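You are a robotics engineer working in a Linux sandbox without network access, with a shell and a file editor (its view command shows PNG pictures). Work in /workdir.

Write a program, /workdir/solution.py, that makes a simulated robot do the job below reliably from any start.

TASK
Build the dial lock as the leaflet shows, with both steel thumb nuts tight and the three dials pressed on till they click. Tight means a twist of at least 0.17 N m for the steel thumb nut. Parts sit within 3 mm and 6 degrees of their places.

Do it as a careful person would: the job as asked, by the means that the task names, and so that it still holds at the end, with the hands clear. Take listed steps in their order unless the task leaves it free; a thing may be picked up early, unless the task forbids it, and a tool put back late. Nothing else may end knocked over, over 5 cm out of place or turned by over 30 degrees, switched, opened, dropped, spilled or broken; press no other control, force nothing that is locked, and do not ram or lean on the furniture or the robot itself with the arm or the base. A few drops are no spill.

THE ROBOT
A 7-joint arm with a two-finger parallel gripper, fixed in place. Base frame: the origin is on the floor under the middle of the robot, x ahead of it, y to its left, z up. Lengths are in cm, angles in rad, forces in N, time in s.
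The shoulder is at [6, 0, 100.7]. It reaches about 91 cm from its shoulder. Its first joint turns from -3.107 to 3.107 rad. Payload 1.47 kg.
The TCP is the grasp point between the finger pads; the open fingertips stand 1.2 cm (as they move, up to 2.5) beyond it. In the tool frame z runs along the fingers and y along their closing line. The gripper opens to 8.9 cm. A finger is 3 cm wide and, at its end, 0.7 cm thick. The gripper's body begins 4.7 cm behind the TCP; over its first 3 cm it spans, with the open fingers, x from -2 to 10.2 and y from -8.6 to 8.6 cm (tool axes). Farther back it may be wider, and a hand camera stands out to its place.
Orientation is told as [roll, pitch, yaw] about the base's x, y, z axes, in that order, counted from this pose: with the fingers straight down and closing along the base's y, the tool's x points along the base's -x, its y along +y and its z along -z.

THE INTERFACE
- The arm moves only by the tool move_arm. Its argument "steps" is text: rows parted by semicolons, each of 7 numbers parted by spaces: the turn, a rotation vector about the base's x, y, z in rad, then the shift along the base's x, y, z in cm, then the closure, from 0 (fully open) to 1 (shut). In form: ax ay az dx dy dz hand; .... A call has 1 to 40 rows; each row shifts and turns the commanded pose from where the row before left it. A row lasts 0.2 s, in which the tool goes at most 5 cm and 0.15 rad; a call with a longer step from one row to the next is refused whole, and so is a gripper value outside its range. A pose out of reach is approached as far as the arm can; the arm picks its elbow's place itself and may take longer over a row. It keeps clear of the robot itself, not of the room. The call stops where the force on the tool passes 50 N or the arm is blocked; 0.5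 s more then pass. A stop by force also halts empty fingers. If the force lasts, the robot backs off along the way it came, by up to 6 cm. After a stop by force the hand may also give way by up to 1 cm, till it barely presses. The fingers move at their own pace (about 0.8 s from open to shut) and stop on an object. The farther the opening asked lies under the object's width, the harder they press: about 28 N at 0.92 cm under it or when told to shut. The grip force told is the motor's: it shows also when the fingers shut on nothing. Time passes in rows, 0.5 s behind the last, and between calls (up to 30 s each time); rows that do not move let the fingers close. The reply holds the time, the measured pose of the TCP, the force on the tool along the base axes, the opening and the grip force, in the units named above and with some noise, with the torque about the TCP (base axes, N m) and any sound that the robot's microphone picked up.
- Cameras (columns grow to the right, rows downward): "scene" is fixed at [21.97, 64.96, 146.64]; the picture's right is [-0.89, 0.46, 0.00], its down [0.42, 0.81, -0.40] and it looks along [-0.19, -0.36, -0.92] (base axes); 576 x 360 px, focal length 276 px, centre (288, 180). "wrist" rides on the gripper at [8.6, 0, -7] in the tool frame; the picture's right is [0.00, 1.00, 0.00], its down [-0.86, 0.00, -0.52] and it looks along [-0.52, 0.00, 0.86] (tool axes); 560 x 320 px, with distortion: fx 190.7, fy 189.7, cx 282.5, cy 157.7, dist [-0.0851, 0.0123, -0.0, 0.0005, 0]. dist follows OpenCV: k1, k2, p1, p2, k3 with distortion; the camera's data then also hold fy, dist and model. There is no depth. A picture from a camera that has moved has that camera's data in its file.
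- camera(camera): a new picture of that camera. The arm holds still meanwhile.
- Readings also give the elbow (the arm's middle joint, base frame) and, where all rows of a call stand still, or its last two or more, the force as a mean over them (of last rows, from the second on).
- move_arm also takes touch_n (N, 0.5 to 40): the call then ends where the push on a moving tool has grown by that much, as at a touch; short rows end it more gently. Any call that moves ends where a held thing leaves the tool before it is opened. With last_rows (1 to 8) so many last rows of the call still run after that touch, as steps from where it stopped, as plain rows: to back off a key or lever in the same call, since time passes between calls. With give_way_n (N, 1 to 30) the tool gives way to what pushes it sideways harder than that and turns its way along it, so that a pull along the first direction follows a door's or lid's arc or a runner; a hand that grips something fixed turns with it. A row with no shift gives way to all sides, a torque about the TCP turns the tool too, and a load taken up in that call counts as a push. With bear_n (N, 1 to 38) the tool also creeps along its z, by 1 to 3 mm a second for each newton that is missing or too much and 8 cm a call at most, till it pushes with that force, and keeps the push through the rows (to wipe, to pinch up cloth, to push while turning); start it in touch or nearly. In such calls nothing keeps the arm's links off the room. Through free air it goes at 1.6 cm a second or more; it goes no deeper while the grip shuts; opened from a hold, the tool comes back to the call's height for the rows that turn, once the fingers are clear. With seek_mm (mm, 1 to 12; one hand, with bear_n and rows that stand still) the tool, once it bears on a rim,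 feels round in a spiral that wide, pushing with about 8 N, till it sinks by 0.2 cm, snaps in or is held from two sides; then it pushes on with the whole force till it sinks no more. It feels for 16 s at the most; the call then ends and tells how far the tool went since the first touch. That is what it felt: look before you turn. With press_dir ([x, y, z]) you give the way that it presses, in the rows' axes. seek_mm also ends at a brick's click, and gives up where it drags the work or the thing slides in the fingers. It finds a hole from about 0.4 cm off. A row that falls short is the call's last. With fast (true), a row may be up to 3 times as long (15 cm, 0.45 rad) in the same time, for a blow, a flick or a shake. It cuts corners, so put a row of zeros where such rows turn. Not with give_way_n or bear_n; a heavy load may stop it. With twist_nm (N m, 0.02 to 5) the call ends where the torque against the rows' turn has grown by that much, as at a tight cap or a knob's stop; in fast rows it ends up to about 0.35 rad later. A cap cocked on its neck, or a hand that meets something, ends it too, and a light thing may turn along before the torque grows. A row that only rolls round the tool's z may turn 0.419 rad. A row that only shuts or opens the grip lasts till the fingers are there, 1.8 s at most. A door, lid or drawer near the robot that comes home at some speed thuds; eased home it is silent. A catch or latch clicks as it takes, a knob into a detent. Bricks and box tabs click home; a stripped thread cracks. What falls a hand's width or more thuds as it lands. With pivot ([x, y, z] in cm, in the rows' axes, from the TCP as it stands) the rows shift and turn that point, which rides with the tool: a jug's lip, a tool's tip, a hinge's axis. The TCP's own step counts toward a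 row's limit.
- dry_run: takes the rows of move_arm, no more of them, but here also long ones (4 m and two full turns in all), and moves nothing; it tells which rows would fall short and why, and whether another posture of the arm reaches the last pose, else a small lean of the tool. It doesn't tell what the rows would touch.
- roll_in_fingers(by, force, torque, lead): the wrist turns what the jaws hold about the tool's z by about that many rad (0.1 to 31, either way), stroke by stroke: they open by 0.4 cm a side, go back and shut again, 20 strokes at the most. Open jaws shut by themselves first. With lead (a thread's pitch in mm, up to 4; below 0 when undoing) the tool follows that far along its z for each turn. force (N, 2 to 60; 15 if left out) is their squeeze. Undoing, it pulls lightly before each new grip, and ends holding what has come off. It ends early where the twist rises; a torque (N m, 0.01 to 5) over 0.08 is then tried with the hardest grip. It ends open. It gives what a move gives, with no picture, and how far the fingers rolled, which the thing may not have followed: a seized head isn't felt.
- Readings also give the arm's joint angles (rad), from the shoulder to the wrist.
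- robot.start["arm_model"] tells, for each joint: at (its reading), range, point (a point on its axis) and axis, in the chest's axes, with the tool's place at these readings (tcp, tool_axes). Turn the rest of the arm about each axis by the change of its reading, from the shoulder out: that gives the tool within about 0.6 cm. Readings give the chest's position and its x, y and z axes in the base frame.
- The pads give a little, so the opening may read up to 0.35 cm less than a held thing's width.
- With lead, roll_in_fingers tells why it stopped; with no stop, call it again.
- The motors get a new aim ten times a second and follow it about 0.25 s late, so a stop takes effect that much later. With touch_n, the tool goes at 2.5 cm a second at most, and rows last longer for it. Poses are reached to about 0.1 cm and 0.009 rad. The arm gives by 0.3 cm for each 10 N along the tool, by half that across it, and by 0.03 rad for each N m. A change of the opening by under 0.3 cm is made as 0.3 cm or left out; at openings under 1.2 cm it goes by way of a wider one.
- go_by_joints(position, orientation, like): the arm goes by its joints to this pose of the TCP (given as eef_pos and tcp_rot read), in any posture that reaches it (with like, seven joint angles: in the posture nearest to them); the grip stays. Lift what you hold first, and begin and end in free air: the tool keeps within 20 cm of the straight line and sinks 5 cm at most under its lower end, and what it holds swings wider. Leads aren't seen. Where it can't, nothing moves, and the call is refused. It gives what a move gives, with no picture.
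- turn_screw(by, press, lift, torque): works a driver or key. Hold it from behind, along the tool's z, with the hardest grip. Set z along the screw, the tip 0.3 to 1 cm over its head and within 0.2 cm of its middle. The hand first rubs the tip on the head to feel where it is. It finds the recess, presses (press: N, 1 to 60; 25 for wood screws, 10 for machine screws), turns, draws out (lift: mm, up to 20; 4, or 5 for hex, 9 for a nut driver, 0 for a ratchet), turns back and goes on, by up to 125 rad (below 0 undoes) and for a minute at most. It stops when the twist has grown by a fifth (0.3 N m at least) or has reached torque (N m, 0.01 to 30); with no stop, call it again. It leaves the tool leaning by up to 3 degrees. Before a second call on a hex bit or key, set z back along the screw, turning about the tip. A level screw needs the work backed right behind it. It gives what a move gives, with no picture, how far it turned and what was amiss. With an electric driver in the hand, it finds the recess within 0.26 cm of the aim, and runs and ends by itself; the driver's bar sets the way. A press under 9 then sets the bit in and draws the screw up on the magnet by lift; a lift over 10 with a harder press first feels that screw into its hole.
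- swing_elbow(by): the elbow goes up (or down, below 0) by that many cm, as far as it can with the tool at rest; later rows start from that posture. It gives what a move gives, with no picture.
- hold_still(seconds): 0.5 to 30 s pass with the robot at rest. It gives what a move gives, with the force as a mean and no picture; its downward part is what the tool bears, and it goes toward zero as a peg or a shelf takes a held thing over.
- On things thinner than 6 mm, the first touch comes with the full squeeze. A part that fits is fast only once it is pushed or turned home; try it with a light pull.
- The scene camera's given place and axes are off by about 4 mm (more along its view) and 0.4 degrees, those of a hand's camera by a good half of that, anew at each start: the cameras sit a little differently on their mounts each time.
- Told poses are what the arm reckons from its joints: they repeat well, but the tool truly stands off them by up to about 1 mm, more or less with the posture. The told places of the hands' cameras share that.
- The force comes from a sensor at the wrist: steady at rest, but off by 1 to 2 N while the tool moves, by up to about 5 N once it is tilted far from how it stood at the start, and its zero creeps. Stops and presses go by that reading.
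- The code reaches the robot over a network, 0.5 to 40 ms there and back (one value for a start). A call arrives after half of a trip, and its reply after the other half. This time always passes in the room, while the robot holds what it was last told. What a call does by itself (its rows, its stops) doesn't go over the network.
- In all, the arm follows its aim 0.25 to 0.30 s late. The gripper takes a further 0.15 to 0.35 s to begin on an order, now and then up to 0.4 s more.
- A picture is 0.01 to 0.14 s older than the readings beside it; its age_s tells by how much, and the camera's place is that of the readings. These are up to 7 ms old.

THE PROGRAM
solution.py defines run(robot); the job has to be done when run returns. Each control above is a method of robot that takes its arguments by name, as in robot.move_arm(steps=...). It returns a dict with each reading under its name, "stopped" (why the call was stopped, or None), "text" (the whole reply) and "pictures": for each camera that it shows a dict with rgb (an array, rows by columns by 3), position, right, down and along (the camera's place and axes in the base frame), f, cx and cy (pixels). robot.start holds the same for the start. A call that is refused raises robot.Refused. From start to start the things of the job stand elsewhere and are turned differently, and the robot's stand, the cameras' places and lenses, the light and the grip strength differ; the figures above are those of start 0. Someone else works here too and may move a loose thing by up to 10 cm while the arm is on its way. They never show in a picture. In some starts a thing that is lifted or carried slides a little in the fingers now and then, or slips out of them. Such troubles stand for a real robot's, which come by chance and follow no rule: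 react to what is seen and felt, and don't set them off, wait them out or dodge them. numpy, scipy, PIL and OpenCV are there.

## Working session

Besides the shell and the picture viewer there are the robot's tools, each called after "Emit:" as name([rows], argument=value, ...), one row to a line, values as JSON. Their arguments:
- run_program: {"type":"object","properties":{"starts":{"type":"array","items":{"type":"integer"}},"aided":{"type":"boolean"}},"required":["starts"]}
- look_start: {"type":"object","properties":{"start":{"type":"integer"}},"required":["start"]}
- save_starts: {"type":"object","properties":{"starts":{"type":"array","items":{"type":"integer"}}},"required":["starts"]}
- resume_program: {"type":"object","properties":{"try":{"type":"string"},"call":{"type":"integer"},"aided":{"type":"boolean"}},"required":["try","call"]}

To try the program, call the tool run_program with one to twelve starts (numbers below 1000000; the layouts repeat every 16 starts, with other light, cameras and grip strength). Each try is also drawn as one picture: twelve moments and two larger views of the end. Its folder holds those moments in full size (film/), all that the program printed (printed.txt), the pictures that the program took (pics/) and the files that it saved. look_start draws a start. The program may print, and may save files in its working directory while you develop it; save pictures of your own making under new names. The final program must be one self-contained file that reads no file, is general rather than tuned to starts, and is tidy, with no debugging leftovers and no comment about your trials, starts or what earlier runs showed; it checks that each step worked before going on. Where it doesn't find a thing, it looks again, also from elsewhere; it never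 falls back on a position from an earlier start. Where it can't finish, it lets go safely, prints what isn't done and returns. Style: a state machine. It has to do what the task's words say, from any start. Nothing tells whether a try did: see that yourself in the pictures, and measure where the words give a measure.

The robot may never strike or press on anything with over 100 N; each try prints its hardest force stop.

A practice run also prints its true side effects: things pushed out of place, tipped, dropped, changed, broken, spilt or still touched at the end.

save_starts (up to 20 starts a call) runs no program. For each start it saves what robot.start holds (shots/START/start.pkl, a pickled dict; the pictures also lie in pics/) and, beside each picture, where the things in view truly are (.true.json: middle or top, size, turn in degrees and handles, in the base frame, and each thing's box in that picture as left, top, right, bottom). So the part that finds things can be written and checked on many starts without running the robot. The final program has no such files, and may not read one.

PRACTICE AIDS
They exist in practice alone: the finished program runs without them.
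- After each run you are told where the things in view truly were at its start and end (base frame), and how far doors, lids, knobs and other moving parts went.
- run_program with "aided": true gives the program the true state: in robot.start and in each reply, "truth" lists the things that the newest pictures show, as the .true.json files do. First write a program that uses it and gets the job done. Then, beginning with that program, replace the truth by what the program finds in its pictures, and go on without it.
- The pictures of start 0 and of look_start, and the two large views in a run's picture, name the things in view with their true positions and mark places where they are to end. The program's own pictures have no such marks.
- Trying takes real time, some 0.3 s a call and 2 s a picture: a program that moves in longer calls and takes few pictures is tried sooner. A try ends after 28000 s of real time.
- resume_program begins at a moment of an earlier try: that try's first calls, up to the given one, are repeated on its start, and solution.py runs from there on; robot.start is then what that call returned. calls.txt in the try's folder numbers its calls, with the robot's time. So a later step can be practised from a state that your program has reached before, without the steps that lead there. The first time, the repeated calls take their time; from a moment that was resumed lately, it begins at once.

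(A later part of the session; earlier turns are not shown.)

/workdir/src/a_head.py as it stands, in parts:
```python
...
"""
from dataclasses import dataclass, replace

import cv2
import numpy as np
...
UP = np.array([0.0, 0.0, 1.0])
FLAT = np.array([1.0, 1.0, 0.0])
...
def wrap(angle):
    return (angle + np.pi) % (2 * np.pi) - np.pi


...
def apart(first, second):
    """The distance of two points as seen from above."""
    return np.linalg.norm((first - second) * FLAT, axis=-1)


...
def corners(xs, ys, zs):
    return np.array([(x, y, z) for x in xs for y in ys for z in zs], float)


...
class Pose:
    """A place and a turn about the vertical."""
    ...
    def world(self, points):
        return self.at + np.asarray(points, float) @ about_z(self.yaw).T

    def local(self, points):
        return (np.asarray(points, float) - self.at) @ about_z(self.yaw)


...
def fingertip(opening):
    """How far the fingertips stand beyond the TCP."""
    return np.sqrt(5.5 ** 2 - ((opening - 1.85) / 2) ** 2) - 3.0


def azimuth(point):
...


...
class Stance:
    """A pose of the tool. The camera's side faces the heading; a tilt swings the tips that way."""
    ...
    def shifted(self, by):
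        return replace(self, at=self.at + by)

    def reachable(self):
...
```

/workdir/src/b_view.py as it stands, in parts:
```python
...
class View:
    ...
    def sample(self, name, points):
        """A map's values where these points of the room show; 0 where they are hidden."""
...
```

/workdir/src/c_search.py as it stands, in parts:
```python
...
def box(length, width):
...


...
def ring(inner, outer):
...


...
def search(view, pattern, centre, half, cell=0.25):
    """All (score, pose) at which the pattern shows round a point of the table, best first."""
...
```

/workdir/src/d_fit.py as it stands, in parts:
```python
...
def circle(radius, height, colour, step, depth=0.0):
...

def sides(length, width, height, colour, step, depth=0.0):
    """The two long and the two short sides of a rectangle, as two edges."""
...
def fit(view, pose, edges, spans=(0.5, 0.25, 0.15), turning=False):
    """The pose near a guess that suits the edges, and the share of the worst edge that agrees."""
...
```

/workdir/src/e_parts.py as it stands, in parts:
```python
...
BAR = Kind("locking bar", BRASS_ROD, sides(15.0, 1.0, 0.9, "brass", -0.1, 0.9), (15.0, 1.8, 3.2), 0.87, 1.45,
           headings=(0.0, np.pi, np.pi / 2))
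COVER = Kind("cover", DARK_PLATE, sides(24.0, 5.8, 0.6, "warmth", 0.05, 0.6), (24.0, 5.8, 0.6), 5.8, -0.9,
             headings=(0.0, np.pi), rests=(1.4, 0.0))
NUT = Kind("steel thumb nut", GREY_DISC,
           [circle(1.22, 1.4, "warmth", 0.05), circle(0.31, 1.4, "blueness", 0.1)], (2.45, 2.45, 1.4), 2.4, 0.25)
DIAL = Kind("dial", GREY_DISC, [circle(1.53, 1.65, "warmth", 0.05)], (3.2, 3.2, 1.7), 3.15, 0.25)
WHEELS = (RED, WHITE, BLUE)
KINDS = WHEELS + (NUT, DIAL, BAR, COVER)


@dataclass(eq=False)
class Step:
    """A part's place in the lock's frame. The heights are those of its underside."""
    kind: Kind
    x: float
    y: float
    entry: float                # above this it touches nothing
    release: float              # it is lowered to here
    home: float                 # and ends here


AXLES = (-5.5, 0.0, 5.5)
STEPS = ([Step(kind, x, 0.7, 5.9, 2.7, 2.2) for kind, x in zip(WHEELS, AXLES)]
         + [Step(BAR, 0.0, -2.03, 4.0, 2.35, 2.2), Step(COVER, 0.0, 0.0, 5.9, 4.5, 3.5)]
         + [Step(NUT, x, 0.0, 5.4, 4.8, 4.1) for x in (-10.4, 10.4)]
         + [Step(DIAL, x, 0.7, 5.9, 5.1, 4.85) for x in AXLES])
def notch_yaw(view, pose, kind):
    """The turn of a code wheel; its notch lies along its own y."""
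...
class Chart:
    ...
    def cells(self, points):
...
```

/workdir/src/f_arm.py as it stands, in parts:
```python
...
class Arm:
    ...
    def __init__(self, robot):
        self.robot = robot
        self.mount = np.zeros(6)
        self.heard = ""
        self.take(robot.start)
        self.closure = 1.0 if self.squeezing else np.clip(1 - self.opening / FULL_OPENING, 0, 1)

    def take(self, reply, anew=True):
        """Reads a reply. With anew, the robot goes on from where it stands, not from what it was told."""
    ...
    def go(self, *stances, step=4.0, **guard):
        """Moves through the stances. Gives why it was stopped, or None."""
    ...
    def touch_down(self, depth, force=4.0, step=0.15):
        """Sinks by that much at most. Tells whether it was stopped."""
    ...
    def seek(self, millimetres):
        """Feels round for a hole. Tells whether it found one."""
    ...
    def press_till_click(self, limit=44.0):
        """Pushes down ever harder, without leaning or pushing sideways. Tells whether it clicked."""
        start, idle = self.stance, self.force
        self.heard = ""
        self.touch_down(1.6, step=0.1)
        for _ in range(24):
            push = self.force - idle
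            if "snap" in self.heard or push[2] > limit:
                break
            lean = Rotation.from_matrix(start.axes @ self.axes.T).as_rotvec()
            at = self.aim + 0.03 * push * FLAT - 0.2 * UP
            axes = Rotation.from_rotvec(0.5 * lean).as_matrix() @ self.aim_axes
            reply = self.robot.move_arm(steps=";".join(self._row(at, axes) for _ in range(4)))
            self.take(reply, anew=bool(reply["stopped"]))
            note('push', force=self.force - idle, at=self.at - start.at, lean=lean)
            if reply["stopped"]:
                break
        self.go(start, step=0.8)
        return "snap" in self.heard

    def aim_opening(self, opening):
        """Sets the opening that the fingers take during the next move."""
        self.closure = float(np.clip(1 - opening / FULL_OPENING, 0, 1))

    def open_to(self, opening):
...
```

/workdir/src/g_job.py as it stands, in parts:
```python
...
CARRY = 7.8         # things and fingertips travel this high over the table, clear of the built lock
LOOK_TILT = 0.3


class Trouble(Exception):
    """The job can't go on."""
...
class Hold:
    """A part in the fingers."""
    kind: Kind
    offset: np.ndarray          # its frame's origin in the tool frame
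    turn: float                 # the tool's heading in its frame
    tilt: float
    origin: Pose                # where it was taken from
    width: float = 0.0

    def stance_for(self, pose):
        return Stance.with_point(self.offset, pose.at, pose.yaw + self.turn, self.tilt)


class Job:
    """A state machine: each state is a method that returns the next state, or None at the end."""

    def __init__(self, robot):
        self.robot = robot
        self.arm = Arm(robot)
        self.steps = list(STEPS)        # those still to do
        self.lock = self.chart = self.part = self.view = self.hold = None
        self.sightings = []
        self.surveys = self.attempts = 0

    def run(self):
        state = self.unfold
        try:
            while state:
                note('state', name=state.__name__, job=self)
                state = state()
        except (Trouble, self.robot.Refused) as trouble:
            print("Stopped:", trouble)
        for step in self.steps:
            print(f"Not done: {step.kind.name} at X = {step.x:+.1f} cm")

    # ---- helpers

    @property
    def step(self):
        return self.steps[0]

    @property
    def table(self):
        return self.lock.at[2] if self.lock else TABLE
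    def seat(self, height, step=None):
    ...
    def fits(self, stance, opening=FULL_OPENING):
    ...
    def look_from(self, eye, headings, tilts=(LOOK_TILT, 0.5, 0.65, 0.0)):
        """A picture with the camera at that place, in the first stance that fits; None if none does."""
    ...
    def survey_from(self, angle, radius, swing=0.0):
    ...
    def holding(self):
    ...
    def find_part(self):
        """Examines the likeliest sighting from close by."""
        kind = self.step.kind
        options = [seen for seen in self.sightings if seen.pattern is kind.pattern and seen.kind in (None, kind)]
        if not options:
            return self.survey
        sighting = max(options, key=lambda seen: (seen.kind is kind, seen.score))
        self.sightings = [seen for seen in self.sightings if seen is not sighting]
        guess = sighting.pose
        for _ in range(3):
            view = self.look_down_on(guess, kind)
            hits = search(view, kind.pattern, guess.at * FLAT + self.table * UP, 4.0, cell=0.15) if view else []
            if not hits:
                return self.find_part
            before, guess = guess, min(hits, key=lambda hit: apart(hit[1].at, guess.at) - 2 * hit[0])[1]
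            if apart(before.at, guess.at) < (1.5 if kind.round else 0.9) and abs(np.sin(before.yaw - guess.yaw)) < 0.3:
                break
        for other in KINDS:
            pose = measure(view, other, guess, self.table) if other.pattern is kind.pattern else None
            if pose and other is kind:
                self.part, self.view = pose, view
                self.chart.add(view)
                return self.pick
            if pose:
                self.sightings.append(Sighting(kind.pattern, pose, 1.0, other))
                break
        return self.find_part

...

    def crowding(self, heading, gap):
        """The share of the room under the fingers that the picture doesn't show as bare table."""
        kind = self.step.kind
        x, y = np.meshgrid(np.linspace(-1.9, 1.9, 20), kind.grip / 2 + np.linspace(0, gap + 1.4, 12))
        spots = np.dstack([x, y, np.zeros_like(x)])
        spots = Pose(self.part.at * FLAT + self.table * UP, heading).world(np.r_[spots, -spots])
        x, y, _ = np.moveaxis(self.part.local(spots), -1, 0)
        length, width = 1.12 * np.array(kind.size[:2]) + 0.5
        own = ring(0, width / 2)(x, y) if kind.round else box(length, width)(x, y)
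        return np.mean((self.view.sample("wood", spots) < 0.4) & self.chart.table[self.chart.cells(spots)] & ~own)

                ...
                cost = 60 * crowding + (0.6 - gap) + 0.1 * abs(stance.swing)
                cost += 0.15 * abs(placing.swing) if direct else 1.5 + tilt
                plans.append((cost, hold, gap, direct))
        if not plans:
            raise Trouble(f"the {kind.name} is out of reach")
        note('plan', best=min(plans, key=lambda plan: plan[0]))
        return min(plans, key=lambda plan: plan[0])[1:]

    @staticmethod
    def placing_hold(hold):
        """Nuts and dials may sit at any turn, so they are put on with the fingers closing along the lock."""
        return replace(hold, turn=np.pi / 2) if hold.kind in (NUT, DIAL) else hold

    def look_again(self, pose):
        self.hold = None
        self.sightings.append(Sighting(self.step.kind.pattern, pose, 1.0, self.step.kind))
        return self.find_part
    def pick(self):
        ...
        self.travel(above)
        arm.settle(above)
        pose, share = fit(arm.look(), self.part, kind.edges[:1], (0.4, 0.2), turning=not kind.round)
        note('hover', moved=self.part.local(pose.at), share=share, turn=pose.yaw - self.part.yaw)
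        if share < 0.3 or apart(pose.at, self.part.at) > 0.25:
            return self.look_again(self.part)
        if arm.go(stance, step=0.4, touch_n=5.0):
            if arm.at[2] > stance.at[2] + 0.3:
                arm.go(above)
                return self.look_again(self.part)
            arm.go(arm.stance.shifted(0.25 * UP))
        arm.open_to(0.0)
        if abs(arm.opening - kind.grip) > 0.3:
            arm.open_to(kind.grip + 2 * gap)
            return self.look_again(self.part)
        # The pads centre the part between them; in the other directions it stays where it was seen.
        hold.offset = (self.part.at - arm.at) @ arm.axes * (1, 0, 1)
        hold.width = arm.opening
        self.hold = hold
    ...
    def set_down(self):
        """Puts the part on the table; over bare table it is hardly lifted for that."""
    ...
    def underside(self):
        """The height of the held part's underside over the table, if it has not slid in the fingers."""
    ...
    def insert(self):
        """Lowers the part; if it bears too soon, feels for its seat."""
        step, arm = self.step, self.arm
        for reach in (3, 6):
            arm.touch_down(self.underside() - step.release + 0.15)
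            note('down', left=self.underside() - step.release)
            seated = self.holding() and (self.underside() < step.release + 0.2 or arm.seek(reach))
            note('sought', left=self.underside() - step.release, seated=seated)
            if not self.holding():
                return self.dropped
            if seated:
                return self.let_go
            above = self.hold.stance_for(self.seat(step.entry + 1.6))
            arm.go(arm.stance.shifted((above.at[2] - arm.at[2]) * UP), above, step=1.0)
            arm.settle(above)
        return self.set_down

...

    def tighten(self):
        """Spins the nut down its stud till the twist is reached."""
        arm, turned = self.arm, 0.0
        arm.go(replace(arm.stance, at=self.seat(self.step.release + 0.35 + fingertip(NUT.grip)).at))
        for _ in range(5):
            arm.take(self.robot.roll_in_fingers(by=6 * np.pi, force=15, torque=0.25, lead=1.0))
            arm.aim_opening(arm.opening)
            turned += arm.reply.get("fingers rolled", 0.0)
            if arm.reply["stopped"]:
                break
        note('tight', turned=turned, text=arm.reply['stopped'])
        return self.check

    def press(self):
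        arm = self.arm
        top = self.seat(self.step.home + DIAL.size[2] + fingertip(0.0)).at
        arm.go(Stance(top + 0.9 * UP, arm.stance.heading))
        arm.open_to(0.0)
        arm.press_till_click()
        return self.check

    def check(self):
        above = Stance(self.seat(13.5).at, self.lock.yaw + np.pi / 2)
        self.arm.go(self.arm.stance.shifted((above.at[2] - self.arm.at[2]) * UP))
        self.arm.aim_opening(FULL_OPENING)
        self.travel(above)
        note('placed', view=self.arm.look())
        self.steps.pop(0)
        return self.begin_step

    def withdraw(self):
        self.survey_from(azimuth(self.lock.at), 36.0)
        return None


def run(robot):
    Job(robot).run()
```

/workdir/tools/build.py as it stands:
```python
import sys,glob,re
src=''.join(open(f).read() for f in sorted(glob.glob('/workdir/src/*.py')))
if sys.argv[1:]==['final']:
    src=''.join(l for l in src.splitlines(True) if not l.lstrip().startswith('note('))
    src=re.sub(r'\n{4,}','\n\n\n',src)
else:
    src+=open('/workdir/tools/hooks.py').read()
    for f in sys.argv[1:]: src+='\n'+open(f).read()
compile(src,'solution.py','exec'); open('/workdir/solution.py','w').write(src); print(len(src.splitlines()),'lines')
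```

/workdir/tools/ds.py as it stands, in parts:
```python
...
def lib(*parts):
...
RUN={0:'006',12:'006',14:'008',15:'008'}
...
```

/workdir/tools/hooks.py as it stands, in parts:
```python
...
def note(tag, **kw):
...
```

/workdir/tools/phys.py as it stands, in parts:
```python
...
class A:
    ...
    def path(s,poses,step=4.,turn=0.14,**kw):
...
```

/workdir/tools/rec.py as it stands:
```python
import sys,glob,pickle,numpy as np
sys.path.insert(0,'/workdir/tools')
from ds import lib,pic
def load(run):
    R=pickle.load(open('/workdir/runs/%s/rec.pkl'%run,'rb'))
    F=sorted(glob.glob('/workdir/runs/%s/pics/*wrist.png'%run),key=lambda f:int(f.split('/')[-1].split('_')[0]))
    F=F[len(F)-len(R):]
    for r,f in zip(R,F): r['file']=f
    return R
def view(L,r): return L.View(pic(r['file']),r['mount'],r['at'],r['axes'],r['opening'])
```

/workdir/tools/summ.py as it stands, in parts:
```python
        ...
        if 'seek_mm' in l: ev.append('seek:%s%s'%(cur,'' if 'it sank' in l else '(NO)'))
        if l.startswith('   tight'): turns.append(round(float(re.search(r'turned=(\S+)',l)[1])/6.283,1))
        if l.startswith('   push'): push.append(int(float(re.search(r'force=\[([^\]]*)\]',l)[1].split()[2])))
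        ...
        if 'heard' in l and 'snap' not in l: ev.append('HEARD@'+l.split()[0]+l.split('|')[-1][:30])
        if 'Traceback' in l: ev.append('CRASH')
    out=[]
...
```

View /workdir/view/a.png

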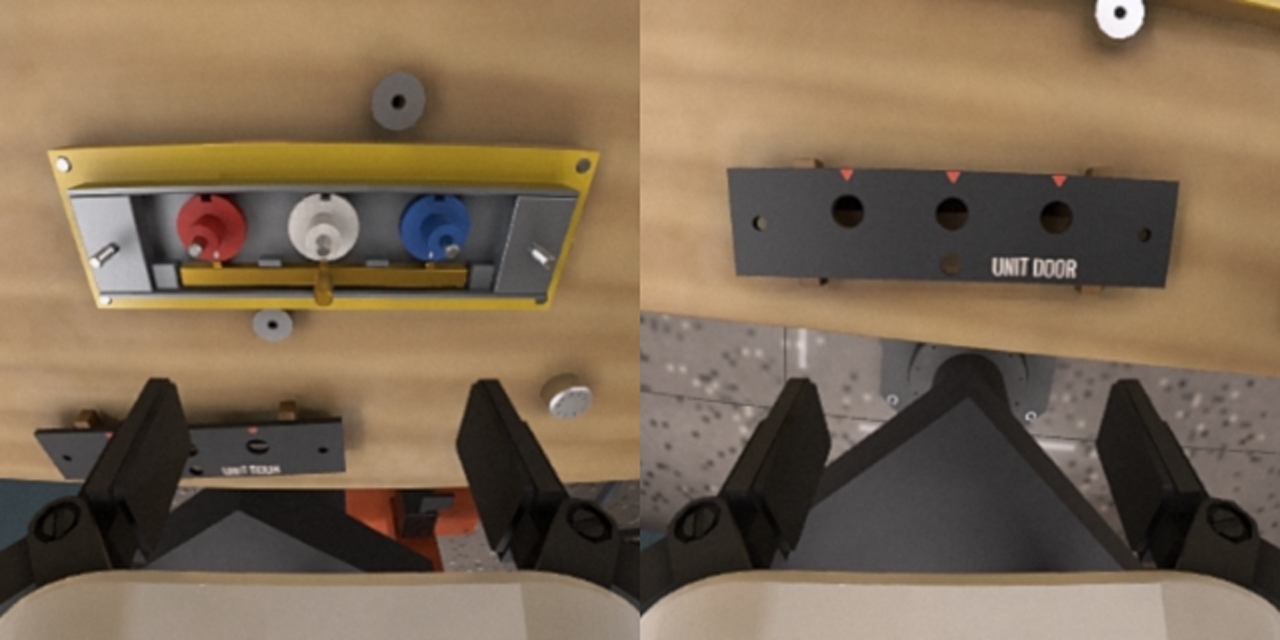

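```bash
cd /workdir
cat > tools/t_check.py <<'E'
import sys,re,glob; sys.path.insert(0,'/workdir/tools')
from rec import *
L=lib(); np.set_printoptions(precision=2,suppress=True)
E={L.NUT:[L.circle(1.22,1.4,'light',-0.1)],L.DIAL:[L.circle(1.53,1.65,'light',-0.1)],L.COVER:L.sides(24,5.8,.6,'warmth',.1,2.3),L.BAR:L.BAR.edges}
res={}
for d in sorted(sum((glob.glob('/workdir/runs/%s*'%a) for a in sys.argv[1:]),[])):
    R=load(d.split('/')[-1])
    for r in R:
        for tag,n in r['notes']:
            if tag=='lock': lock=L.Pose(*n['pose'])
            if tag=='placed':
                st=L.STEPS[10-r['state'][2]]; seat=L.Pose(lock.world((st.x,st.y,st.home)),lock.yaw); v=view(L,r)
                p,sh=L.fit(v,seat,E.get(st.kind,st.kind.edges[:1]),(0.5,0.25,0.15),turning=not st.kind.round)
                res.setdefault(st.kind.name,[]).append('%.2f(%+.2f %+.2f)'%(sh,*seat.local(p.at)[:2])+(' %.0f'%np.degrees(L.wrap(L.notch_yaw(v,p,st.kind)-lock.yaw)) if st.kind in L.WHEELS else ''))
for k,v in res.items(): print(k,' '.join(v))
E
python3 tools/t_check.py 019
```

```text
red code wheel 0.84(+0.02 -0.02) -179 0.86(-0.03 +0.05) -179 0.84(-0.05 -0.00) -177 0.86(-0.00 -0.01) -176 0.86(+0.05 +0.07) 179 0.84(-0.06 +0.02) -179
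white code wheel 0.82(+0.06 +0.02) -3 0.88(-0.00 -0.05) 3 0.84(+0.00 +0.01) -3 0.84(-0.04 -0.05) 4 0.88(+0.04 -0.02) 3 0.82(-0.06 -0.01) -3
blue code wheel 0.84(-0.00 -0.00) -179 0.80(-0.03 +0.04) -179 0.80(-0.04 +0.08) -179 0.78(-0.05 +0.09) -176 0.84(+0.01 +0.01) -179 0.82(-0.02 +0.03) 179
locking bar 0.61(-0.03 -0.10) 0.84(-0.05 -0.10) 0.50(-0.08 -0.04) 0.76(-0.08 -0.19) 0.70(-0.02 -0.03) 0.71(-0.04 -0.11)
cover 0.86(-0.01 +0.07) 0.21(-0.00 -0.13) 0.84(-0.02 -0.04) 0.84(-0.01 -0.02) 0.28(-0.08 -0.10) 0.38(+0.09 -0.06)
steel thumb nut 1.00(+0.02 +0.01) 1.00(+0.02 -0.03) 1.00(-0.00 -0.03) 1.00(+0.04 +0.00) 0.95(-0.01 -0.02) 1.00(-0.00 -0.01) 1.00(+0.01 +0.00) 1.00(-0.00 +0.01) 1.00(-0.04 -0.03) 1.00(-0.04 -0.03)
dial 0.93(+0.03 +0.08) 0.98(+0.02 +0.06) 0.98(+0.03 +0.07) 1.00(+0.00 +0.06) 0.98(+0.04 +0.03) 0.96(+0.03 +0.09) 1.00(-0.01 +0.06) 0.96(+0.01 +0.07) 0.89(-0.01 +0.09) 1.00(-0.02 +0.10) 1.00(-0.00 +0.11) 0.89(-0.00 +0.10) 0.96(-0.02 +0.05) 0.96(-0.02 +0.09) 0.89(-0.03 +0.12)
```

```bash
cd /workdir && for v in "'light',.1,0.6" "'light',.1,0.0" "'warmth',.1,1.65" "'warmth',.05,1.9"; do sed "s/'warmth',.1,2.3/$v/" tools/t_check.py > /tmp/t.py; python3 /tmp/t.py 019 | grep cover; done; sed "s/L.BAR:L.BAR.edges/L.BAR:L.sides(15,1,.9,'brass',-.1,0)/" tools/t_check.py > /tmp/t.py; python3 /tmp/t.py 019 | grep bar; grep -h "placed.*bar" runs/019*/log.txt
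```

```text
cover 0.05(-0.01 +0.46) 0.93(+0.01 +0.12) 0.89(-0.01 -0.06) 0.89(-0.02 -0.06) 0.97(-0.08 -0.05) 0.97(+0.08 -0.02)
cover 0.84(-0.01 +0.18) 0.89(+0.01 +0.21) 0.88(-0.01 +0.04) 0.89(-0.02 +0.04) 0.90(-0.08 +0.04) 0.96(+0.08 +0.09)
cover 0.16(-0.01 +0.05) 0.05(+0.02 -0.12) 0.00(-0.02 -0.20) 0.71(-0.02 -0.20) 0.91(-0.08 -0.16) 0.86(+0.10 -0.16)
cover 0.89(-0.01 +0.13) 0.03(+0.02 -0.10) 0.00(-0.01 -0.26) 0.00(-0.02 -0.23) 0.00(-0.08 -0.20) 0.00(+0.09 -0.18)
locking bar 0.26(-0.03 +0.23) 0.00(-0.04 +0.07) 0.44(-0.02 +0.15) 0.00(-0.07 +0.02) 0.54(-0.02 +0.12) 0.38(-0.04 +0.08)
   placed  TRUE locking bar d=[-0.01  0.17  3.71] yaw -45.0 tilt 0
   placed  TRUE locking bar d=[-0.06  0.19  3.78] yaw -45.0 tilt 0
   placed  TRUE locking bar d=[-0.01  0.31  3.81] yaw -45.0 tilt 0
   placed  TRUE locking bar d=[0.05 0.08 3.73] yaw -90.0 tilt 0
   placed  TRUE locking bar d=[-0.04  0.32  3.74] yaw -45.0 tilt 0
   placed  TRUE locking bar d=[-0.18  0.24  3.87] yaw -45.0 tilt 0
```

```bash
cd /workdir && grep -n "cover 6" -A2 runs/019_start3/log.txt | cut -c1-200 | head -24; sed -n 5p runs/019_start3/log.txt; grep -n "bar 7" -A2 runs/019_start7/log.txt | cut -c1-200 | head -14; grep sightings runs/019_start7/log.txt
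```

```text
75:== [135 t274] find_part cover 6
76:== [137 t276] find_part cover 6
77:== [139 t282] find_part cover 6
78:== [145 t291] find_part cover 6
79:== [149 t297] find_part cover 6
80:== [152 t304] find_part cover 6
81:== [155 t307] find_part cover 6
82:== [159 t313] find_part cover 6
83:== [159 t313] survey cover 6
84:== [161 t320] find_part cover 6
85:== [163 t324] find_part cover 6
86:== [163 t324] survey cover 6
87:== [165 t329] find_part cover 6
88-   measure kind=cover pose=Pose([30.99 -1.54 75.47],88.0) share=0.955  TRUE black lock cover d=[-0.16  0.08  0.23] yaw -92.0 tilt 0
89-   way shown=(0.000,0.667) 
90:== [167 t334] pick cover 6
91-   plan best=(0.359,Hold([0.   0.   1.23] turn 0 tilt 0.00 w 0.00),0.600,True) 
92-   hover moved=[ 0.    -0.003  0.   ] share=0.919 turn=-0.001 
--
95:== [184 t362] insert cover 6
96-   down left=-0.120 
97-   sought left=-0.120 seated=True 
  sightings [('grey', 16, -1, 1.0), ('grey', 10, -17, 0.98), ('grey', 30, -18, 0.98), ('grey', -7, 8, 1.0), ('grey', 8, 7, 0.96), ('grey', 19, -18, 0.57), ('yellow', 22, -11, 0.85), ('blue', 3, -7, 0.82), ('dark', 3, -31, 0.36), ('dark', 2, -28, 0.26), ('red', -22, -1, 0.82), ('dark', -18, -33, 0.48), ('dark', -17, -35, 0.45), ('dark', -10, -32, 0.58), ('grey', -15, 27, 0.33), ('dark', -7, -20, 0.6), ('dark', -4, -27, 0.27)]
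56:== [112 t218] find_part locking bar 7
57:== [112 t218] survey locking bar 7
58:== [114 t221] find_part locking bar 7
59-   measure kind=locking bar pose=Pose([39.94 35.63 73.93],149.6) share=0.900  TRUE locking bar d=[-0.05 -0.22  1.67] yaw -30.0 tilt 0
60-   way shown=(0.096,0.639) 
61:== [116 t229] pick locking bar 7
62-   plan best=(0.048,Hold([0.   0.   3.93] turn 90 tilt 0.00 w 0.00),0.600,True) 
63-   hover moved=[ 0.    -0.041  0.   ] share=0.900 turn=0.008 
--
66:== [129 t247] insert locking bar 7
67-   down left=-0.050 
68-   sought left=-0.050 seated=True 
  sightings [('grey', -2, 8, 0.99), ('grey', -25, -3, 1.0), ('grey', 28, 19, 0.99), ('grey', 20, -15, 0.49), ('blue', -30, -9, 0.79), ('dark', -13, -17, 0.86), ('dark', -2, -26, 0.29), ('red', -5, -7, 0.85), ('grey', 22, -2, 0.92), ('dark', -5, -37, 0.39)]
```

```bash
cd /workdir && cat > tools/ed.py <<'E'
def edit(p,*pairs):
    p='/workdir/'+p; s=open(p).read()
    for a,b in pairs:
        assert s.count(a)==1,(p,a,s.count(a))
        s=s.replace(a,b)
    open(p,'w').write(s)
def cut(p,a,b,new):
    p='/workdir/'+p; s=open(p).read(); i=s.index(a); j=s.index(b,i) if b else len(s); open(p,'w').write(s[:i]+new+s[j:])
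E
python3 - <<'E'
import sys; sys.path.insert(0,'/workdir/tools')
from ed import *
edit('src/e_parts.py',('''KINDS = WHEELS + (NUT, DIAL, BAR, COVER)
''','''KINDS = WHEELS + (NUT, DIAL, BAR, COVER)
OUTLINES = {                    # as the parts stand out against the lock
    **{kind: kind.edges[:1] for kind in WHEELS}, BAR: BAR.edges, COVER: sides(24.0, 5.8, 0.6, "light", 0.1),
    NUT: [circle(1.22, 1.4, "light", -0.1)], DIAL: [circle(1.53, 1.65, "light", -0.1)]}
'''))
edit('src/f_arm.py',('''        self.heard = ""
        self.touch_down(1.6''','''        self.touch_down(1.6'''))
p='src/g_job.py'
edit(p,('''    width: float = 0.0

''','''    width: float = 0.0

    @classmethod
    def planned(cls, kind, part, turn, shift, tilt, tips):
        """A tilted finger stands on one corner, which is put close to the part's middle."""
        corner = np.array([-0.45 if tilt else shift - 1.5, 0.0, tips]) @ Stance(UP, 0.0, tilt).axes
        return cls(kind, (-1.5, 0.0, fingertip(kind.grip)) - corner, turn, tilt, part)

'''),
('''        self.sightings = []
        self.surveys''','''        self.sightings = []
        self.blocked = []               # stances in which the fingers met something on their way down
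        self.doubts = []
        self.surveys'''),
('''        options = [seen for seen in self.sightings if seen.pattern is kind.pattern and seen.kind in (None, kind)]
''','''        options = [seen for seen in self.sightings if seen.pattern is kind.pattern and seen.kind in (None, kind)
                   and self.chart.table[self.chart.cells(seen.pose.at)]]
'''),
('''                arm.go(above)
                return self.look_again(self.part)
''','''                self.blocked.append(stance)
                arm.go(above)
                return self.look_again(self.part)
'''),
('''            seated = self.holding() and (self.underside() < step.release + 0.2 or arm.seek(reach))
            note('sought', left=self.underside() - step.release, seated=seated)
            if not self.holding():
                return self.dropped
            if seated:
''','''            found = self.holding() and self.underside() > step.release + 0.2 and arm.seek(reach)
            note('sought', left=self.underside() - step.release, found=found)
            if not self.holding():
                return self.dropped
            if found or self.underside() <= step.release + 0.2:
'''),
('''        step, arm = self.step, self.arm
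        for reach in (3, 6):''','''        step, arm = self.step, self.arm
        arm.heard = ""
        for reach in (3, 6):'''))
cut(p,'    def run(self):','    # ---- helpers','''    def run(self):
        state = self.unfold
        while state:
            note('state', name=state.__name__, job=self)
            try:
                state = state()
            except (Trouble, self.robot.Refused) as trouble:
                print("Stopped:", trouble)
                state = None if state == self.withdraw else self.withdraw
        for line in self.doubts + [f"Not done: {step}" for step in self.steps] or ["The dial lock is built."]:
            print(line)

''')
cut(p,'    def crowding(self','    @staticmethod','''    def crowding(self, heading, shift, gap):
        """The share of the room under the fingers that the picture doesn't show as bare table."""
        kind = self.step.kind
        across = kind.grip / 2 + np.linspace(0, gap + 1.4, 12)
        spots = corners(shift + np.linspace(-1.9, 1.9, 20), np.r_[across, -across], [0.0])
        spots = Pose(self.part.at * FLAT + self.table * UP, heading).world(spots)
        x, y, _ = self.part.local(spots).T
        length, width = 1.12 * np.array(kind.size[:2]) + 0.5
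        own = ring(0, width / 2)(x, y) if kind.round else box(length, width)(x, y)
        return np.mean((self.view.sample("wood", spots) < 0.4) & self.chart.table[self.chart.cells(spots)] & ~own)

    def plan_hold(self):
        """The best way to take the part: (hold, gap of the fingers, whether it can go straight to its place)."""
        kind, part = self.step.kind, self.part
        tips = max(kind.tips, self.table + 0.2 - part.at[2])
        turns, grips = kind.headings, [(shift, 0.0) for shift in (0.0, 0.45, -0.45, 0.9, -0.9)]
        if kind is not COVER:
            turns += tuple(np.radians(np.arange(2.5, 360, 5)))
            grips += [(0.0, tilt) for tilt in (0.2, 0.35, 0.5, 0.65, 0.8)]
        plans = []
        for turn, (shift, tilt) in product(turns, grips):
            hold = Hold.planned(kind, part, turn, shift, tilt, tips)
            stance = hold.stance_for(part)
            if not (self.fits(stance, kind.grip + 1.2) and stance.shifted(3.0 * UP).reachable()):
                continue
            placing = self.placing_hold(hold).stance_for(self.seat(self.step.home))
            direct = tilt == 0 and (kind.round or turn in kind.headings) and self.fits(placing, kind.grip + 2)
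            cost = 0.1 * abs(stance.swing) + 0.5 * abs(shift) + (0.15 * abs(placing.swing) if direct else 1.5 + tilt)
            cost += 10 * sum(apart(old.at, stance.at) < 0.3 and abs(np.sin(old.heading - stance.heading)) < 0.3
                             for old in self.blocked)
            plans += [(cost + 60 * self.crowding(stance.heading, shift, gap) - gap, hold, gap, direct)
                      for gap in (0.6, 0.35)]
        if not plans:
            raise Trouble(f"the {kind.name} is out of reach")
        note('plan', best=min(plans, key=lambda plan: plan[0]))
        return min(plans, key=lambda plan: plan[0])[1:]

''')
cut(p,'    def tighten(self):','def run(robot):','''    def tighten(self):
        """Spins the nut down its stud till the twist is reached; one that binds early is backed off."""
        arm, turns = self.arm, 0.0
        arm.go(replace(arm.stance, at=self.seat(self.step.release + 0.35 + fingertip(NUT.grip)).at))
        for _ in range(7):
            turns += arm.roll(3.0)
            note('tight', turned=turns * 2 * np.pi, text=arm.reply['stopped'])
            if "twist" in (arm.reply["stopped"] or ""):
                if turns > THREAD_TURNS - 1.5:
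                    return self.check
                turns -= arm.roll(-1.0)
            elif turns > THREAD_TURNS + 4:
                break
        self.doubts.append(f"Not done: {self.step} did not come tight on its seat")
        return self.check

    def press(self):
        """Pushes the dial home with the shut fingertips."""
        arm = self.arm
        above = self.seat(self.step.home + DIAL.size[2] + fingertip(0.0) + 0.9)
        for heading in (0.0, 0.8, -0.8):
            if "snap" in arm.heard:
                return self.check
            arm.go(Stance(above.at, above.yaw + np.pi / 2 + heading))
            arm.open_to(0.0)
            arm.press_till_click()
        if "snap" not in arm.heard:
            self.doubts.append(f"Not done: {self.step} was not heard to click")
        return self.check

    def check(self):
        """Looks whether the part sits in its place: first aslant, which also tells its height."""
        step, arm = self.step, self.arm
        seat = self.seat(step.home)
        arm.go(arm.stance.shifted((self.table + 13.5 - arm.at[2]) * UP))
        for aside, tilt in ((8.6, 0.0), (4.0, 0.2), (0.0, LOOK_TILT)):
            view = self.look_from(seat.world((0.0, aside, 20.5 - step.home)), [seat.yaw + np.pi / 2], [tilt])
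            if view:
                pose, share = fit(view, seat, OUTLINES[step.kind], turning=not step.kind.round)
                note('placed', share=share, off=seat.local(pose.at))
                if share > 0.35 and apart(pose.at, seat.at) < 0.2 + 0.015 * aside:
                    self.steps.pop(0)
                    return self.begin_step
        return self.survey

    def withdraw(self):
        """Puts back what is still held and takes the hand clear of the table."""
        if self.hold:
            self.set_down()
        self.arm.go(self.arm.stance.shifted(max(self.table + 14.0 - self.arm.at[2], 0.0) * UP))
        if self.lock:
            self.survey_from(azimuth(self.lock.at), 36.0)
        return None


''')
edit(p,('LOOK_TILT = 0.3\n','LOOK_TILT = 0.3\nTHREAD_TURNS = 6.0  # from the start of a stud\'s thread to the cover\n'))
edit('src/a_head.py',('from dataclasses import dataclass, replace\n','from dataclasses import dataclass, replace\nfrom itertools import product\n'))
edit('src/e_parts.py',('''    home: float                 # and ends here
''','''    home: float                 # and ends here

    def __str__(self):
        return f"the {self.kind.name} at X = {self.x:+.1f} cm"
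'''))
edit('src/f_arm.py',('''    def aim_opening(''','''    def roll(self, turns):
        """Turns a nut by so many turns at most, or till it is tight. Gives how many the fingers made."""
        self.take(self.robot.roll_in_fingers(by=2 * np.pi * turns, force=15, torque=0.25, lead=np.sign(turns)))
        self.aim_opening(self.opening)
        return abs(self.reply.get("fingers rolled", 0.0)) / (2 * np.pi)

    def aim_opening('''))
edit('tools/summ.py',("if l.startswith('   tight'):","if l.startswith('   tight') and 'twist' in l:"),
("        if 'Traceback' in l","""        if l.startswith('   placed'):
            sh=float(re.search(r'share=(\\S+)',l)[1]); off=np.linalg.norm(np.array(re.search(r'off=\\[([^\\]]*)\\]',l)[1].split(),float))
            if sh<.45 or off>.24: ev.append('check:%s %.2f %.2f'%(cur,sh,off))
        if 'Traceback' in l"""))
E
grep -n "fingers rolled" -r runs/019_start4/log.txt | head -1 | cut -c1-80; python3 tools/build.py
```

```text
92:     #153 roll_in_fingers {'by': 18.84955592153876, 'force': 15, 'torque': 0.
1163 lines
```

Emit:
run_program(starts=[2,5,6,8,9,10,11,12,13,15], aided=true)

```text
start 2: the program ran to its end; ended at 776 s after 280 calls; force stops 0; side effects: none; picture: runs/020_start2/film.png
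truly, at the start (base frame, cm): red code wheel middle [37.5, 66.1, 75.3], turned -95.0 degrees; white code wheel middle [23.8, 48.3, 75.3], turned 154.0 degrees; blue code wheel middle [39.2, 51.0, 75.3], turned -151.0 degrees; locking bar middle [60.6, 9.9, 75.6], turned -136.0 degrees; black lock cover middle [22.2, 30.5, 75.7], turned -40.0 degrees; number dial middle [45.9, 14.0, 74.8], turned -53.0 degrees; number dial middle [37.9, 12.4, 74.8], turned -123.0 degrees; number dial middle [60.5, 20.2, 74.8], turned 172.0 degrees; steel thumb nut middle [35.7, 33.7, 74.7], turned 120.0 degrees; steel thumb nut middle [48.9, 37.8, 74.7], turned -129.0 degrees; blue latch cover middle [0.7, 61.5, 74.2], turned -42.0 degrees; rusty slide bolt middle [-3.2, 68.2, 75.8], turned 43.0 degrees; cover rest middle [22.2, 30.5, 74.7], turned -40.0 degrees
truly, at the end (base frame, cm): locking bar middle [40.8, 34.5, 77.8], turned -45.0 degrees; black lock cover middle [42.0, 35.7, 77.8], turned -45.0 degrees; number dial middle [42.6, 36.2, 79.7], turned -26.0 degrees; number dial middle [46.4, 32.3, 79.7], turned -101.0 degrees; number dial middle [38.7, 40.1, 79.7], turned -168.0 degrees; steel thumb nut middle [34.7, 43.1, 78.8], turned 108.0 degrees; steel thumb nut middle [49.4, 28.4, 78.8], turned -144.0 degrees; cover rest middle [22.2, 30.5, 74.7], turned -40.0 degrees
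The dial lock is built.

start 5: the program ran to its end; ended at 790 s after 282 calls; force stops 0; side effects: none; picture: runs/020_start5/film.png
truly, at the start (base frame, cm): red code wheel middle [36.6, 34.4, 75.3], turned -156.0 degrees; white code wheel middle [34.0, 60.6, 75.3], turned 126.0 degrees; blue code wheel middle [26.2, 69.4, 75.3], turned -18.0 degrees; locking bar middle [46.1, 49.1, 75.6], turned 137.0 degrees; black lock cover middle [19.3, 43.7, 75.7], turned -35.0 degrees; number dial middle [46.7, 18.3, 74.8], turned -180.0 degrees; number dial middle [36.7, 22.3, 74.8], turned 119.0 degrees; number dial middle [43.4, 30.5, 74.8], turned -40.0 degrees; steel thumb nut middle [65.9, 37.1, 74.7], turned 137.0 degrees; steel thumb nut middle [64.7, 27.6, 74.7], turned 172.0 degrees; cover rest middle [19.3, 43.7, 74.7], turned -35.0 degrees
truly, at the end (base frame, cm): locking bar middle [40.7, 41.6, 77.8], turned -45.0 degrees; black lock cover middle [42.0, 42.8, 77.8], turned -45.0 degrees; number dial middle [46.4, 39.4, 79.7], turned -157.0 degrees; number dial middle [38.7, 47.2, 79.7], turned 126.0 degrees; number dial middle [42.6, 43.3, 79.7], turned -32.0 degrees; steel thumb nut middle [34.7, 50.1, 78.8], turned 142.0 degrees; steel thumb nut middle [49.4, 35.4, 78.8], turned 180.0 degrees; cover rest middle [19.3, 43.7, 74.7], turned -35.0 degrees
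The dial lock is built.

start 6: the program ran to its end; ended at 417 s after 243 calls; force stops 0; side effects: none; picture: runs/020_start6/film.png
truly, at the start (base frame, cm): red code wheel middle [28.2, 65.2, 75.3], turned -14.0 degrees; white code wheel middle [34.3, 60.0, 75.3], turned 140.0 degrees; blue code wheel middle [40.9, 61.7, 75.3], turned -14.0 degrees; locking bar middle [69.4, 31.2, 75.6], turned 19.0 degrees; black lock cover middle [23.2, 45.2, 75.7], turned -61.0 degrees; number dial middle [55.1, 25.1, 74.8], turned 125.0 degrees; number dial middle [58.0, 14.7, 74.8], turned 96.0 degrees; number dial middle [60.9, 40.1, 74.8], turned 36.0 degrees; steel thumb nut middle [52.0, 48.1, 74.7], turned -94.0 degrees; steel thumb nut middle [46.4, 36.9, 74.7], turned 78.0 degrees; cover rest middle [23.2, 45.2, 74.7], turned -61.0 degrees; blue latch cover middle [4.2, 72.1, 74.2], turned -42.0 degrees; rusty slide bolt middle [0.3, 78.8, 75.8], turned 43.0 degrees
truly, at the end (base frame, cm): red code wheel middle [42.2, 50.8, 77.5], turned -48.0 degrees; white code wheel middle [46.0, 46.8, 77.5], turned -44.0 degrees; blue code wheel middle [50.0, 42.9, 77.5], turned -44.0 degrees; locking bar middle [69.4, 31.2, 75.6], turned 19.0 degrees; black lock cover middle [23.2, 45.2, 75.7], turned -61.0 degrees; number dial middle [55.1, 25.1, 74.8], turned 125.0 degrees; number dial middle [58.0, 14.7, 74.8], turned 96.0 degrees; number dial middle [60.9, 40.1, 74.8], turned 36.0 degrees; steel thumb nut middle [52.0, 48.1, 74.7], turned -94.0 degrees; steel thumb nut middle [46.4, 36.9, 74.7], turned 78.0 degrees; cover rest middle [23.2, 45.2, 74.7], turned -61.0 degrees
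Stopped: the locking bar could not be put in place
Not done: the locking bar at X = +0.0 cm
Not done: the cover at X = +0.0 cm
Not done: the steel thumb nut at X = -10.4 cm
Not done: the steel thumb nut at X = +10.4 cm
Not done: the dial at X = -5.5 cm
Not done: the dial at X = +0.0 cm
Not done: the dial at X = +5.5 cm

start 8: the program ran to its end; ended at 406 s after 266 calls; force stops 0; side effects: none; picture: runs/020_start8/film.png
truly, at the start (base frame, cm): red code wheel middle [26.8, 65.8, 75.3], turned -157.0 degrees; white code wheel middle [41.3, 31.4, 75.3], turned -32.0 degrees; blue code wheel middle [15.2, 64.4, 75.3], turned 49.0 degrees; locking bar middle [55.8, 13.8, 75.6], turned 56.0 degrees; black lock cover middle [23.0, 38.6, 75.7], turned -43.0 degrees; number dial middle [39.0, 56.0, 74.8], turned 111.0 degrees; number dial middle [52.6, 24.7, 74.8], turned 27.0 degrees; number dial middle [61.0, 32.0, 74.8], turned 90.0 degrees; steel thumb nut middle [58.5, 42.5, 74.7], turned 109.0 degrees; steel thumb nut middle [64.2, 36.5, 74.7], turned 20.0 degrees; cover rest middle [23.0, 38.6, 74.7], turned -43.0 degrees
truly, at the end (base frame, cm): red code wheel middle [38.7, 47.1, 77.5], turned -47.0 degrees; white code wheel middle [42.5, 43.2, 77.5], turned -45.0 degrees; blue code wheel middle [46.4, 39.4, 77.5], turned -46.0 degrees; locking bar middle [40.8, 41.5, 77.8], turned -45.0 degrees; black lock cover middle [42.1, 42.7, 77.8], turned -45.0 degrees; number dial middle [39.0, 56.0, 74.8], turned 111.0 degrees; number dial middle [52.6, 24.7, 74.8], turned 27.0 degrees; number dial middle [61.0, 32.0, 74.8], turned 90.0 degrees; steel thumb nut middle [58.5, 42.5, 74.7], turned 109.0 degrees; steel thumb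 nut middle [67.3, 30.7, 74.7], turned 21.0 degrees; cover rest middle [23.0, 38.6, 74.7], turned -43.0 degrees
Stopped: the steel thumb nut could not be put in place
Not done: the steel thumb nut at X = -10.4 cm
Not done: the steel thumb nut at X = +10.4 cm
Not done: the dial at X = -5.5 cm
Not done: the dial at X = +0.0 cm
Not done: the dial at X = +5.5 cm

start 9: the program ran to its end; ended at 280 s after 98 calls; force stops 0; side effects: none; picture: runs/020_start9/film.png
truly, at the start (base frame, cm): red code wheel middle [36.7, 38.9, 75.3], turned 99.0 degrees; white code wheel middle [57.3, 45.0, 75.3], turned -165.0 degrees; blue code wheel middle [25.3, 59.2, 75.3], turned 53.0 degrees; locking bar middle [27.7, 46.5, 75.6], turned 113.0 degrees; black lock cover middle [17.5, 39.9, 75.7], turned -46.0 degrees; number dial middle [30.9, 28.3, 74.8], turned -178.0 degrees; number dial middle [45.4, 22.8, 74.8], turned 69.0 degrees; number dial middle [51.1, 14.0, 74.8], turned -16.0 degrees; steel thumb nut middle [68.5, 40.7, 74.7], turned -72.0 degrees; steel thumb nut middle [57.0, 17.5, 74.7], turned -111.0 degrees; cover rest middle [17.5, 39.9, 74.7], turned -46.0 degrees; blue latch cover middle [0.7, 68.6, 74.2], turned -42.0 degrees
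truly, at the end (base frame, cm): red code wheel middle [39.2, 45.6, 78.0], turned -20.0 degrees; white code wheel middle [57.3, 45.0, 75.3], turned -165.0 degrees; blue code wheel middle [25.3, 59.2, 75.3], turned 53.0 degrees; locking bar middle [27.7, 46.5, 75.6], turned 113.0 degrees; black lock cover middle [17.5, 39.9, 75.7], turned -46.0 degrees; number dial middle [30.9, 28.3, 74.8], turned -178.0 degrees; number dial middle [45.4, 22.8, 74.8], turned 69.0 degrees; number dial middle [51.1, 14.0, 74.8], turned -16.0 degrees; steel thumb nut middle [68.5, 40.7, 74.7], turned -72.0 degrees; steel thumb nut middle [57.0, 17.5, 74.7], turned -111.0 degrees; cover rest middle [17.5, 39.9, 74.7], turned -46.0 degrees
Stopped: no red code wheel was found
Not done: the red code wheel at X = -5.5 cm
Not done: the white code wheel at X = +0.0 cm
Not done: the blue code wheel at X = +5.5 cm
Not done: the locking bar at X = +0.0 cm
Not done: the cover at X = +0.0 cm
Not done: the steel thumb nut at X = -10.4 cm
Not done: the steel thumb nut at X = +10.4 cm
Not done: the dial at X = -5.5 cm
Not done: the dial at X = +0.0 cm
Not done: the dial at X = +5.5 cm

start 10: the program ran to its end; ended at 289 s after 218 calls; force stops 0; side effects: none; picture: runs/020_start10/film.png
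truly, at the start (base frame, cm): red code wheel middle [40.2, 50.9, 75.3], turned -45.0 degrees; white code wheel middle [23.7, 34.6, 75.3], turned 117.0 degrees; blue code wheel middle [58.8, 42.4, 75.3], turned 59.0 degrees; locking bar middle [64.7, 29.0, 75.6], turned 49.0 degrees; black lock cover middle [34.1, 37.3, 75.7], turned -48.0 degrees; number dial middle [62.8, 14.5, 74.8], turned 2.0 degrees; number dial middle [37.9, 17.7, 74.8], turned 31.0 degrees; number dial middle [61.6, 36.4, 74.8], turned -176.0 degrees; steel thumb nut middle [52.7, 8.3, 74.7], turned -31.0 degrees; steel thumb nut middle [71.8, 14.2, 74.7], turned 110.0 degrees; cover rest middle [34.1, 37.3, 74.7], turned -48.0 degrees; leaflet middle [63.7, 57.8, 87.3], turned -47.0 degrees
truly, at the end (base frame, cm): red code wheel middle [45.8, 40.1, 77.5], turned -47.0 degrees; white code wheel middle [49.6, 36.2, 77.5], turned -42.0 degrees; blue code wheel middle [58.8, 42.4, 75.3], turned 59.0 degrees; locking bar middle [64.7, 29.0, 75.6], turned 49.0 degrees; black lock cover middle [34.1, 37.3, 75.7], turned -48.0 degrees; number dial middle [62.8, 14.5, 74.8], turned 2.0 degrees; number dial middle [37.9, 17.7, 74.8], turned 31.0 degrees; number dial middle [61.6, 36.4, 74.8], turned -176.0 degrees; steel thumb nut middle [52.7, 8.3, 74.7], turned -31.0 degrees; steel thumb nut middle [71.8, 14.2, 74.7], turned 110.0 degrees; cover rest middle [34.1, 37.3, 74.7], turned -48.0 degrees
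Stopped: the blue code wheel could not be put in place
Not done: the blue code wheel at X = +5.5 cm
Not done: the locking bar at X = +0.0 cm
Not done: the cover at X = +0.0 cm
Not done: the steel thumb nut at X = -10.4 cm
Not done: the steel thumb nut at X = +10.4 cm
Not done: the dial at X = -5.5 cm
Not done: the dial at X = +0.0 cm
Not done: the dial at X = +5.5 cm

start 11: the program ran to its end; ended at 915 s after 295 calls; force stops 0; side effects: none; picture: runs/020_start11/film.png
truly, at the start (base frame, cm): red code wheel middle [24.1, 61.5, 75.3], turned -27.0 degrees; white code wheel middle [54.7, 45.1, 75.3], turned 106.0 degrees; blue code wheel middle [41.7, 27.4, 75.3], turned -60.0 degrees; locking bar middle [57.5, 7.1, 75.6], turned 95.0 degrees; black lock cover middle [29.2, 39.9, 75.7], turned -54.0 degrees; number dial middle [71.8, 16.1, 74.8], turned -160.0 degrees; number dial middle [39.3, 17.7, 74.8], turned -13.0 degrees; number dial middle [58.6, 34.9, 74.8], turned -34.0 degrees; steel thumb nut middle [52.6, 21.2, 74.7], turned 97.0 degrees; steel thumb nut middle [69.9, 23.0, 74.7], turned 114.0 degrees; cover rest middle [29.2, 39.9, 74.7], turned -54.0 degrees
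truly, at the end (base frame, cm): locking bar middle [47.9, 34.4, 77.8], turned -45.0 degrees; black lock cover middle [49.1, 35.8, 77.8], turned -45.0 degrees; number dial middle [45.7, 40.1, 79.7], turned -127.0 degrees; number dial middle [49.6, 36.2, 79.7], turned 7.0 degrees; number dial middle [53.5, 32.3, 79.7], turned -31.0 degrees; steel thumb nut middle [41.8, 43.1, 78.9], turned -56.0 degrees; steel thumb nut middle [56.5, 28.4, 78.8], turned 132.0 degrees; cover rest middle [29.2, 39.9, 74.7], turned -54.0 degrees
Not done: the steel thumb nut at X = -10.4 cm did not come tight on its seat

start 12: the program ran to its end; ended at 907 s after 296 calls; force stops 0; side effects: none; picture: runs/020_start12/film.png
truly, at the start (base frame, cm): red code wheel middle [22.9, 53.9, 75.3], turned -122.0 degrees; white code wheel middle [51.0, 38.9, 75.3], turned -39.0 degrees; blue code wheel middle [38.4, 44.0, 75.3], turned 46.0 degrees; locking bar middle [48.0, 5.7, 75.6], turned 146.0 degrees; black lock cover middle [30.1, 34.4, 75.7], turned -45.0 degrees; number dial middle [72.7, 9.3, 74.8], turned -26.0 degrees; number dial middle [70.0, 28.2, 74.8], turned 75.0 degrees; number dial middle [41.6, 23.0, 74.8], turned 51.0 degrees; steel thumb nut middle [58.1, 15.8, 74.7], turned 77.0 degrees; steel thumb nut middle [58.7, -3.2, 74.7], turned 106.0 degrees
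truly, at the end (base frame, cm): locking bar middle [47.9, 27.4, 77.8], turned -45.0 degrees; black lock cover middle [49.1, 28.7, 77.8], turned -45.0 degrees; number dial middle [45.7, 33.0, 79.7], turned 11.0 degrees; number dial middle [49.6, 29.1, 79.7], turned 132.0 degrees; number dial middle [53.5, 25.2, 79.7], turned 64.0 degrees; steel thumb nut middle [41.8, 36.0, 78.8], turned 148.0 degrees; steel thumb nut middle [56.5, 21.3, 78.8], turned -13.0 degrees; cover rest middle [30.1, 34.4, 74.7], turned -45.0 degrees
Not done: the steel thumb nut at X = +10.4 cm did not come tight on its seat

start 13: the program ran to its end; ended at 393 s after 182 calls; force stops 0; side effects: none; picture: runs/020_start13/film.png
truly, at the start (base frame, cm): white code wheel middle [23.7, 54.6, 75.3], turned -147.0 degrees; blue code wheel middle [31.4, 43.6, 75.3], turned 155.0 degrees; locking bar middle [41.6, 22.9, 75.6], turned -78.0 degrees; black lock cover middle [15.4, 46.1, 75.7], turned -47.0 degrees; number dial middle [60.5, 22.1, 74.8], turned 11.0 degrees; number dial middle [52.1, 14.5, 74.8], turned 133.0 degrees; number dial middle [37.6, 34.1, 74.8], turned 85.0 degrees; steel thumb nut middle [53.5, 25.2, 74.7], turned -141.0 degrees; steel thumb nut middle [51.7, 32.3, 74.7], turned 34.0 degrees
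truly, at the end (base frame, cm): red code wheel middle [35.1, 50.8, 77.5], turned -46.0 degrees; white code wheel middle [39.0, 46.8, 77.5], turned -48.0 degrees; blue code wheel middle [42.9, 42.9, 77.5], turned -45.0 degrees; locking bar middle [37.1, 45.1, 77.8], turned -45.0 degrees; black lock cover middle [15.4, 46.1, 75.7], turned -47.0 degrees; number dial middle [60.5, 22.1, 74.8], turned 11.0 degrees; number dial middle [52.1, 14.5, 74.8], turned 133.0 degrees; number dial middle [37.6, 34.1, 74.8], turned 85.0 degrees; steel thumb nut middle [53.5, 25.2, 74.7], turned -141.0 degrees; steel thumb nut middle [51.7, 32.3, 74.7], turned 34.0 degrees; cover rest middle [15.4, 46.1, 74.7], turned -47.0 degrees
Stopped: no cover was found
Not done: the cover at X = +0.0 cm
Not done: the steel thumb nut at X = -10.4 cm
Not done: the steel thumb nut at X = +10.4 cm
Not done: the dial at X = -5.5 cm
Not done: the dial at X = +0.0 cm
Not done: the dial at X = +5.5 cm

start 15: the program ran to its end; ended at 336 s after 126 calls; force stops 0; side effects: none; picture: runs/020_start15/film.png
truly, at the start (base frame, cm): red code wheel middle [23.0, 53.7, 75.3], turned 95.0 degrees; white code wheel middle [15.1, 51.0, 75.3], turned 29.0 degrees; blue code wheel middle [32.8, 56.8, 75.3], turned 101.0 degrees; locking bar middle [48.4, 17.3, 75.6], turned -16.0 degrees; black lock cover middle [26.6, 32.0, 75.7], turned -46.0 degrees; number dial middle [70.7, 18.2, 74.8], turned -78.0 degrees; number dial middle [38.2, 35.8, 74.8], turned 45.0 degrees; number dial middle [51.4, 5.6, 74.8], turned -26.0 degrees; steel thumb nut middle [61.2, 40.2, 74.7], turned -5.0 degrees; steel thumb nut middle [62.0, 21.7, 74.7], turned 121.0 degrees
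truly, at the end (base frame, cm): red code wheel middle [24.5, 55.5, 75.2], turned 180.0 degrees; white code wheel middle [15.1, 51.0, 75.3], turned 29.0 degrees; blue code wheel middle [32.8, 56.8, 75.3], turned 101.0 degrees; locking bar middle [48.4, 17.3, 75.6], turned -16.0 degrees; black lock cover middle [26.6, 32.0, 75.7], turned -46.0 degrees; number dial middle [70.7, 18.2, 74.8], turned -78.0 degrees; number dial middle [38.2, 35.8, 74.8], turned 45.0 degrees; number dial middle [51.4, 5.6, 74.8], turned -26.0 degrees; steel thumb nut middle [61.2, 40.2, 74.7], turned -5.0 degrees; steel thumb nut middle [62.0, 21.7, 74.7], turned 121.0 degrees; cover rest middle [26.6, 32.0, 74.7], turned -46.0 degrees
Stopped: no red code wheel was found
Not done: the red code wheel at X = -5.5 cm
Not done: the white code wheel at X = +0.0 cm
Not done: the blue code wheel at X = +5.5 cm
Not done: the locking bar at X = +0.0 cm
Not done: the cover at X = +0.0 cm
Not done: the steel thumb nut at X = -10.4 cm
Not done: the steel thumb nut at X = +10.4 cm
Not done: the dial at X = -5.5 cm
Not done: the dial at X = +0.0 cm
Not done: the dial at X = +5.5 cm
```

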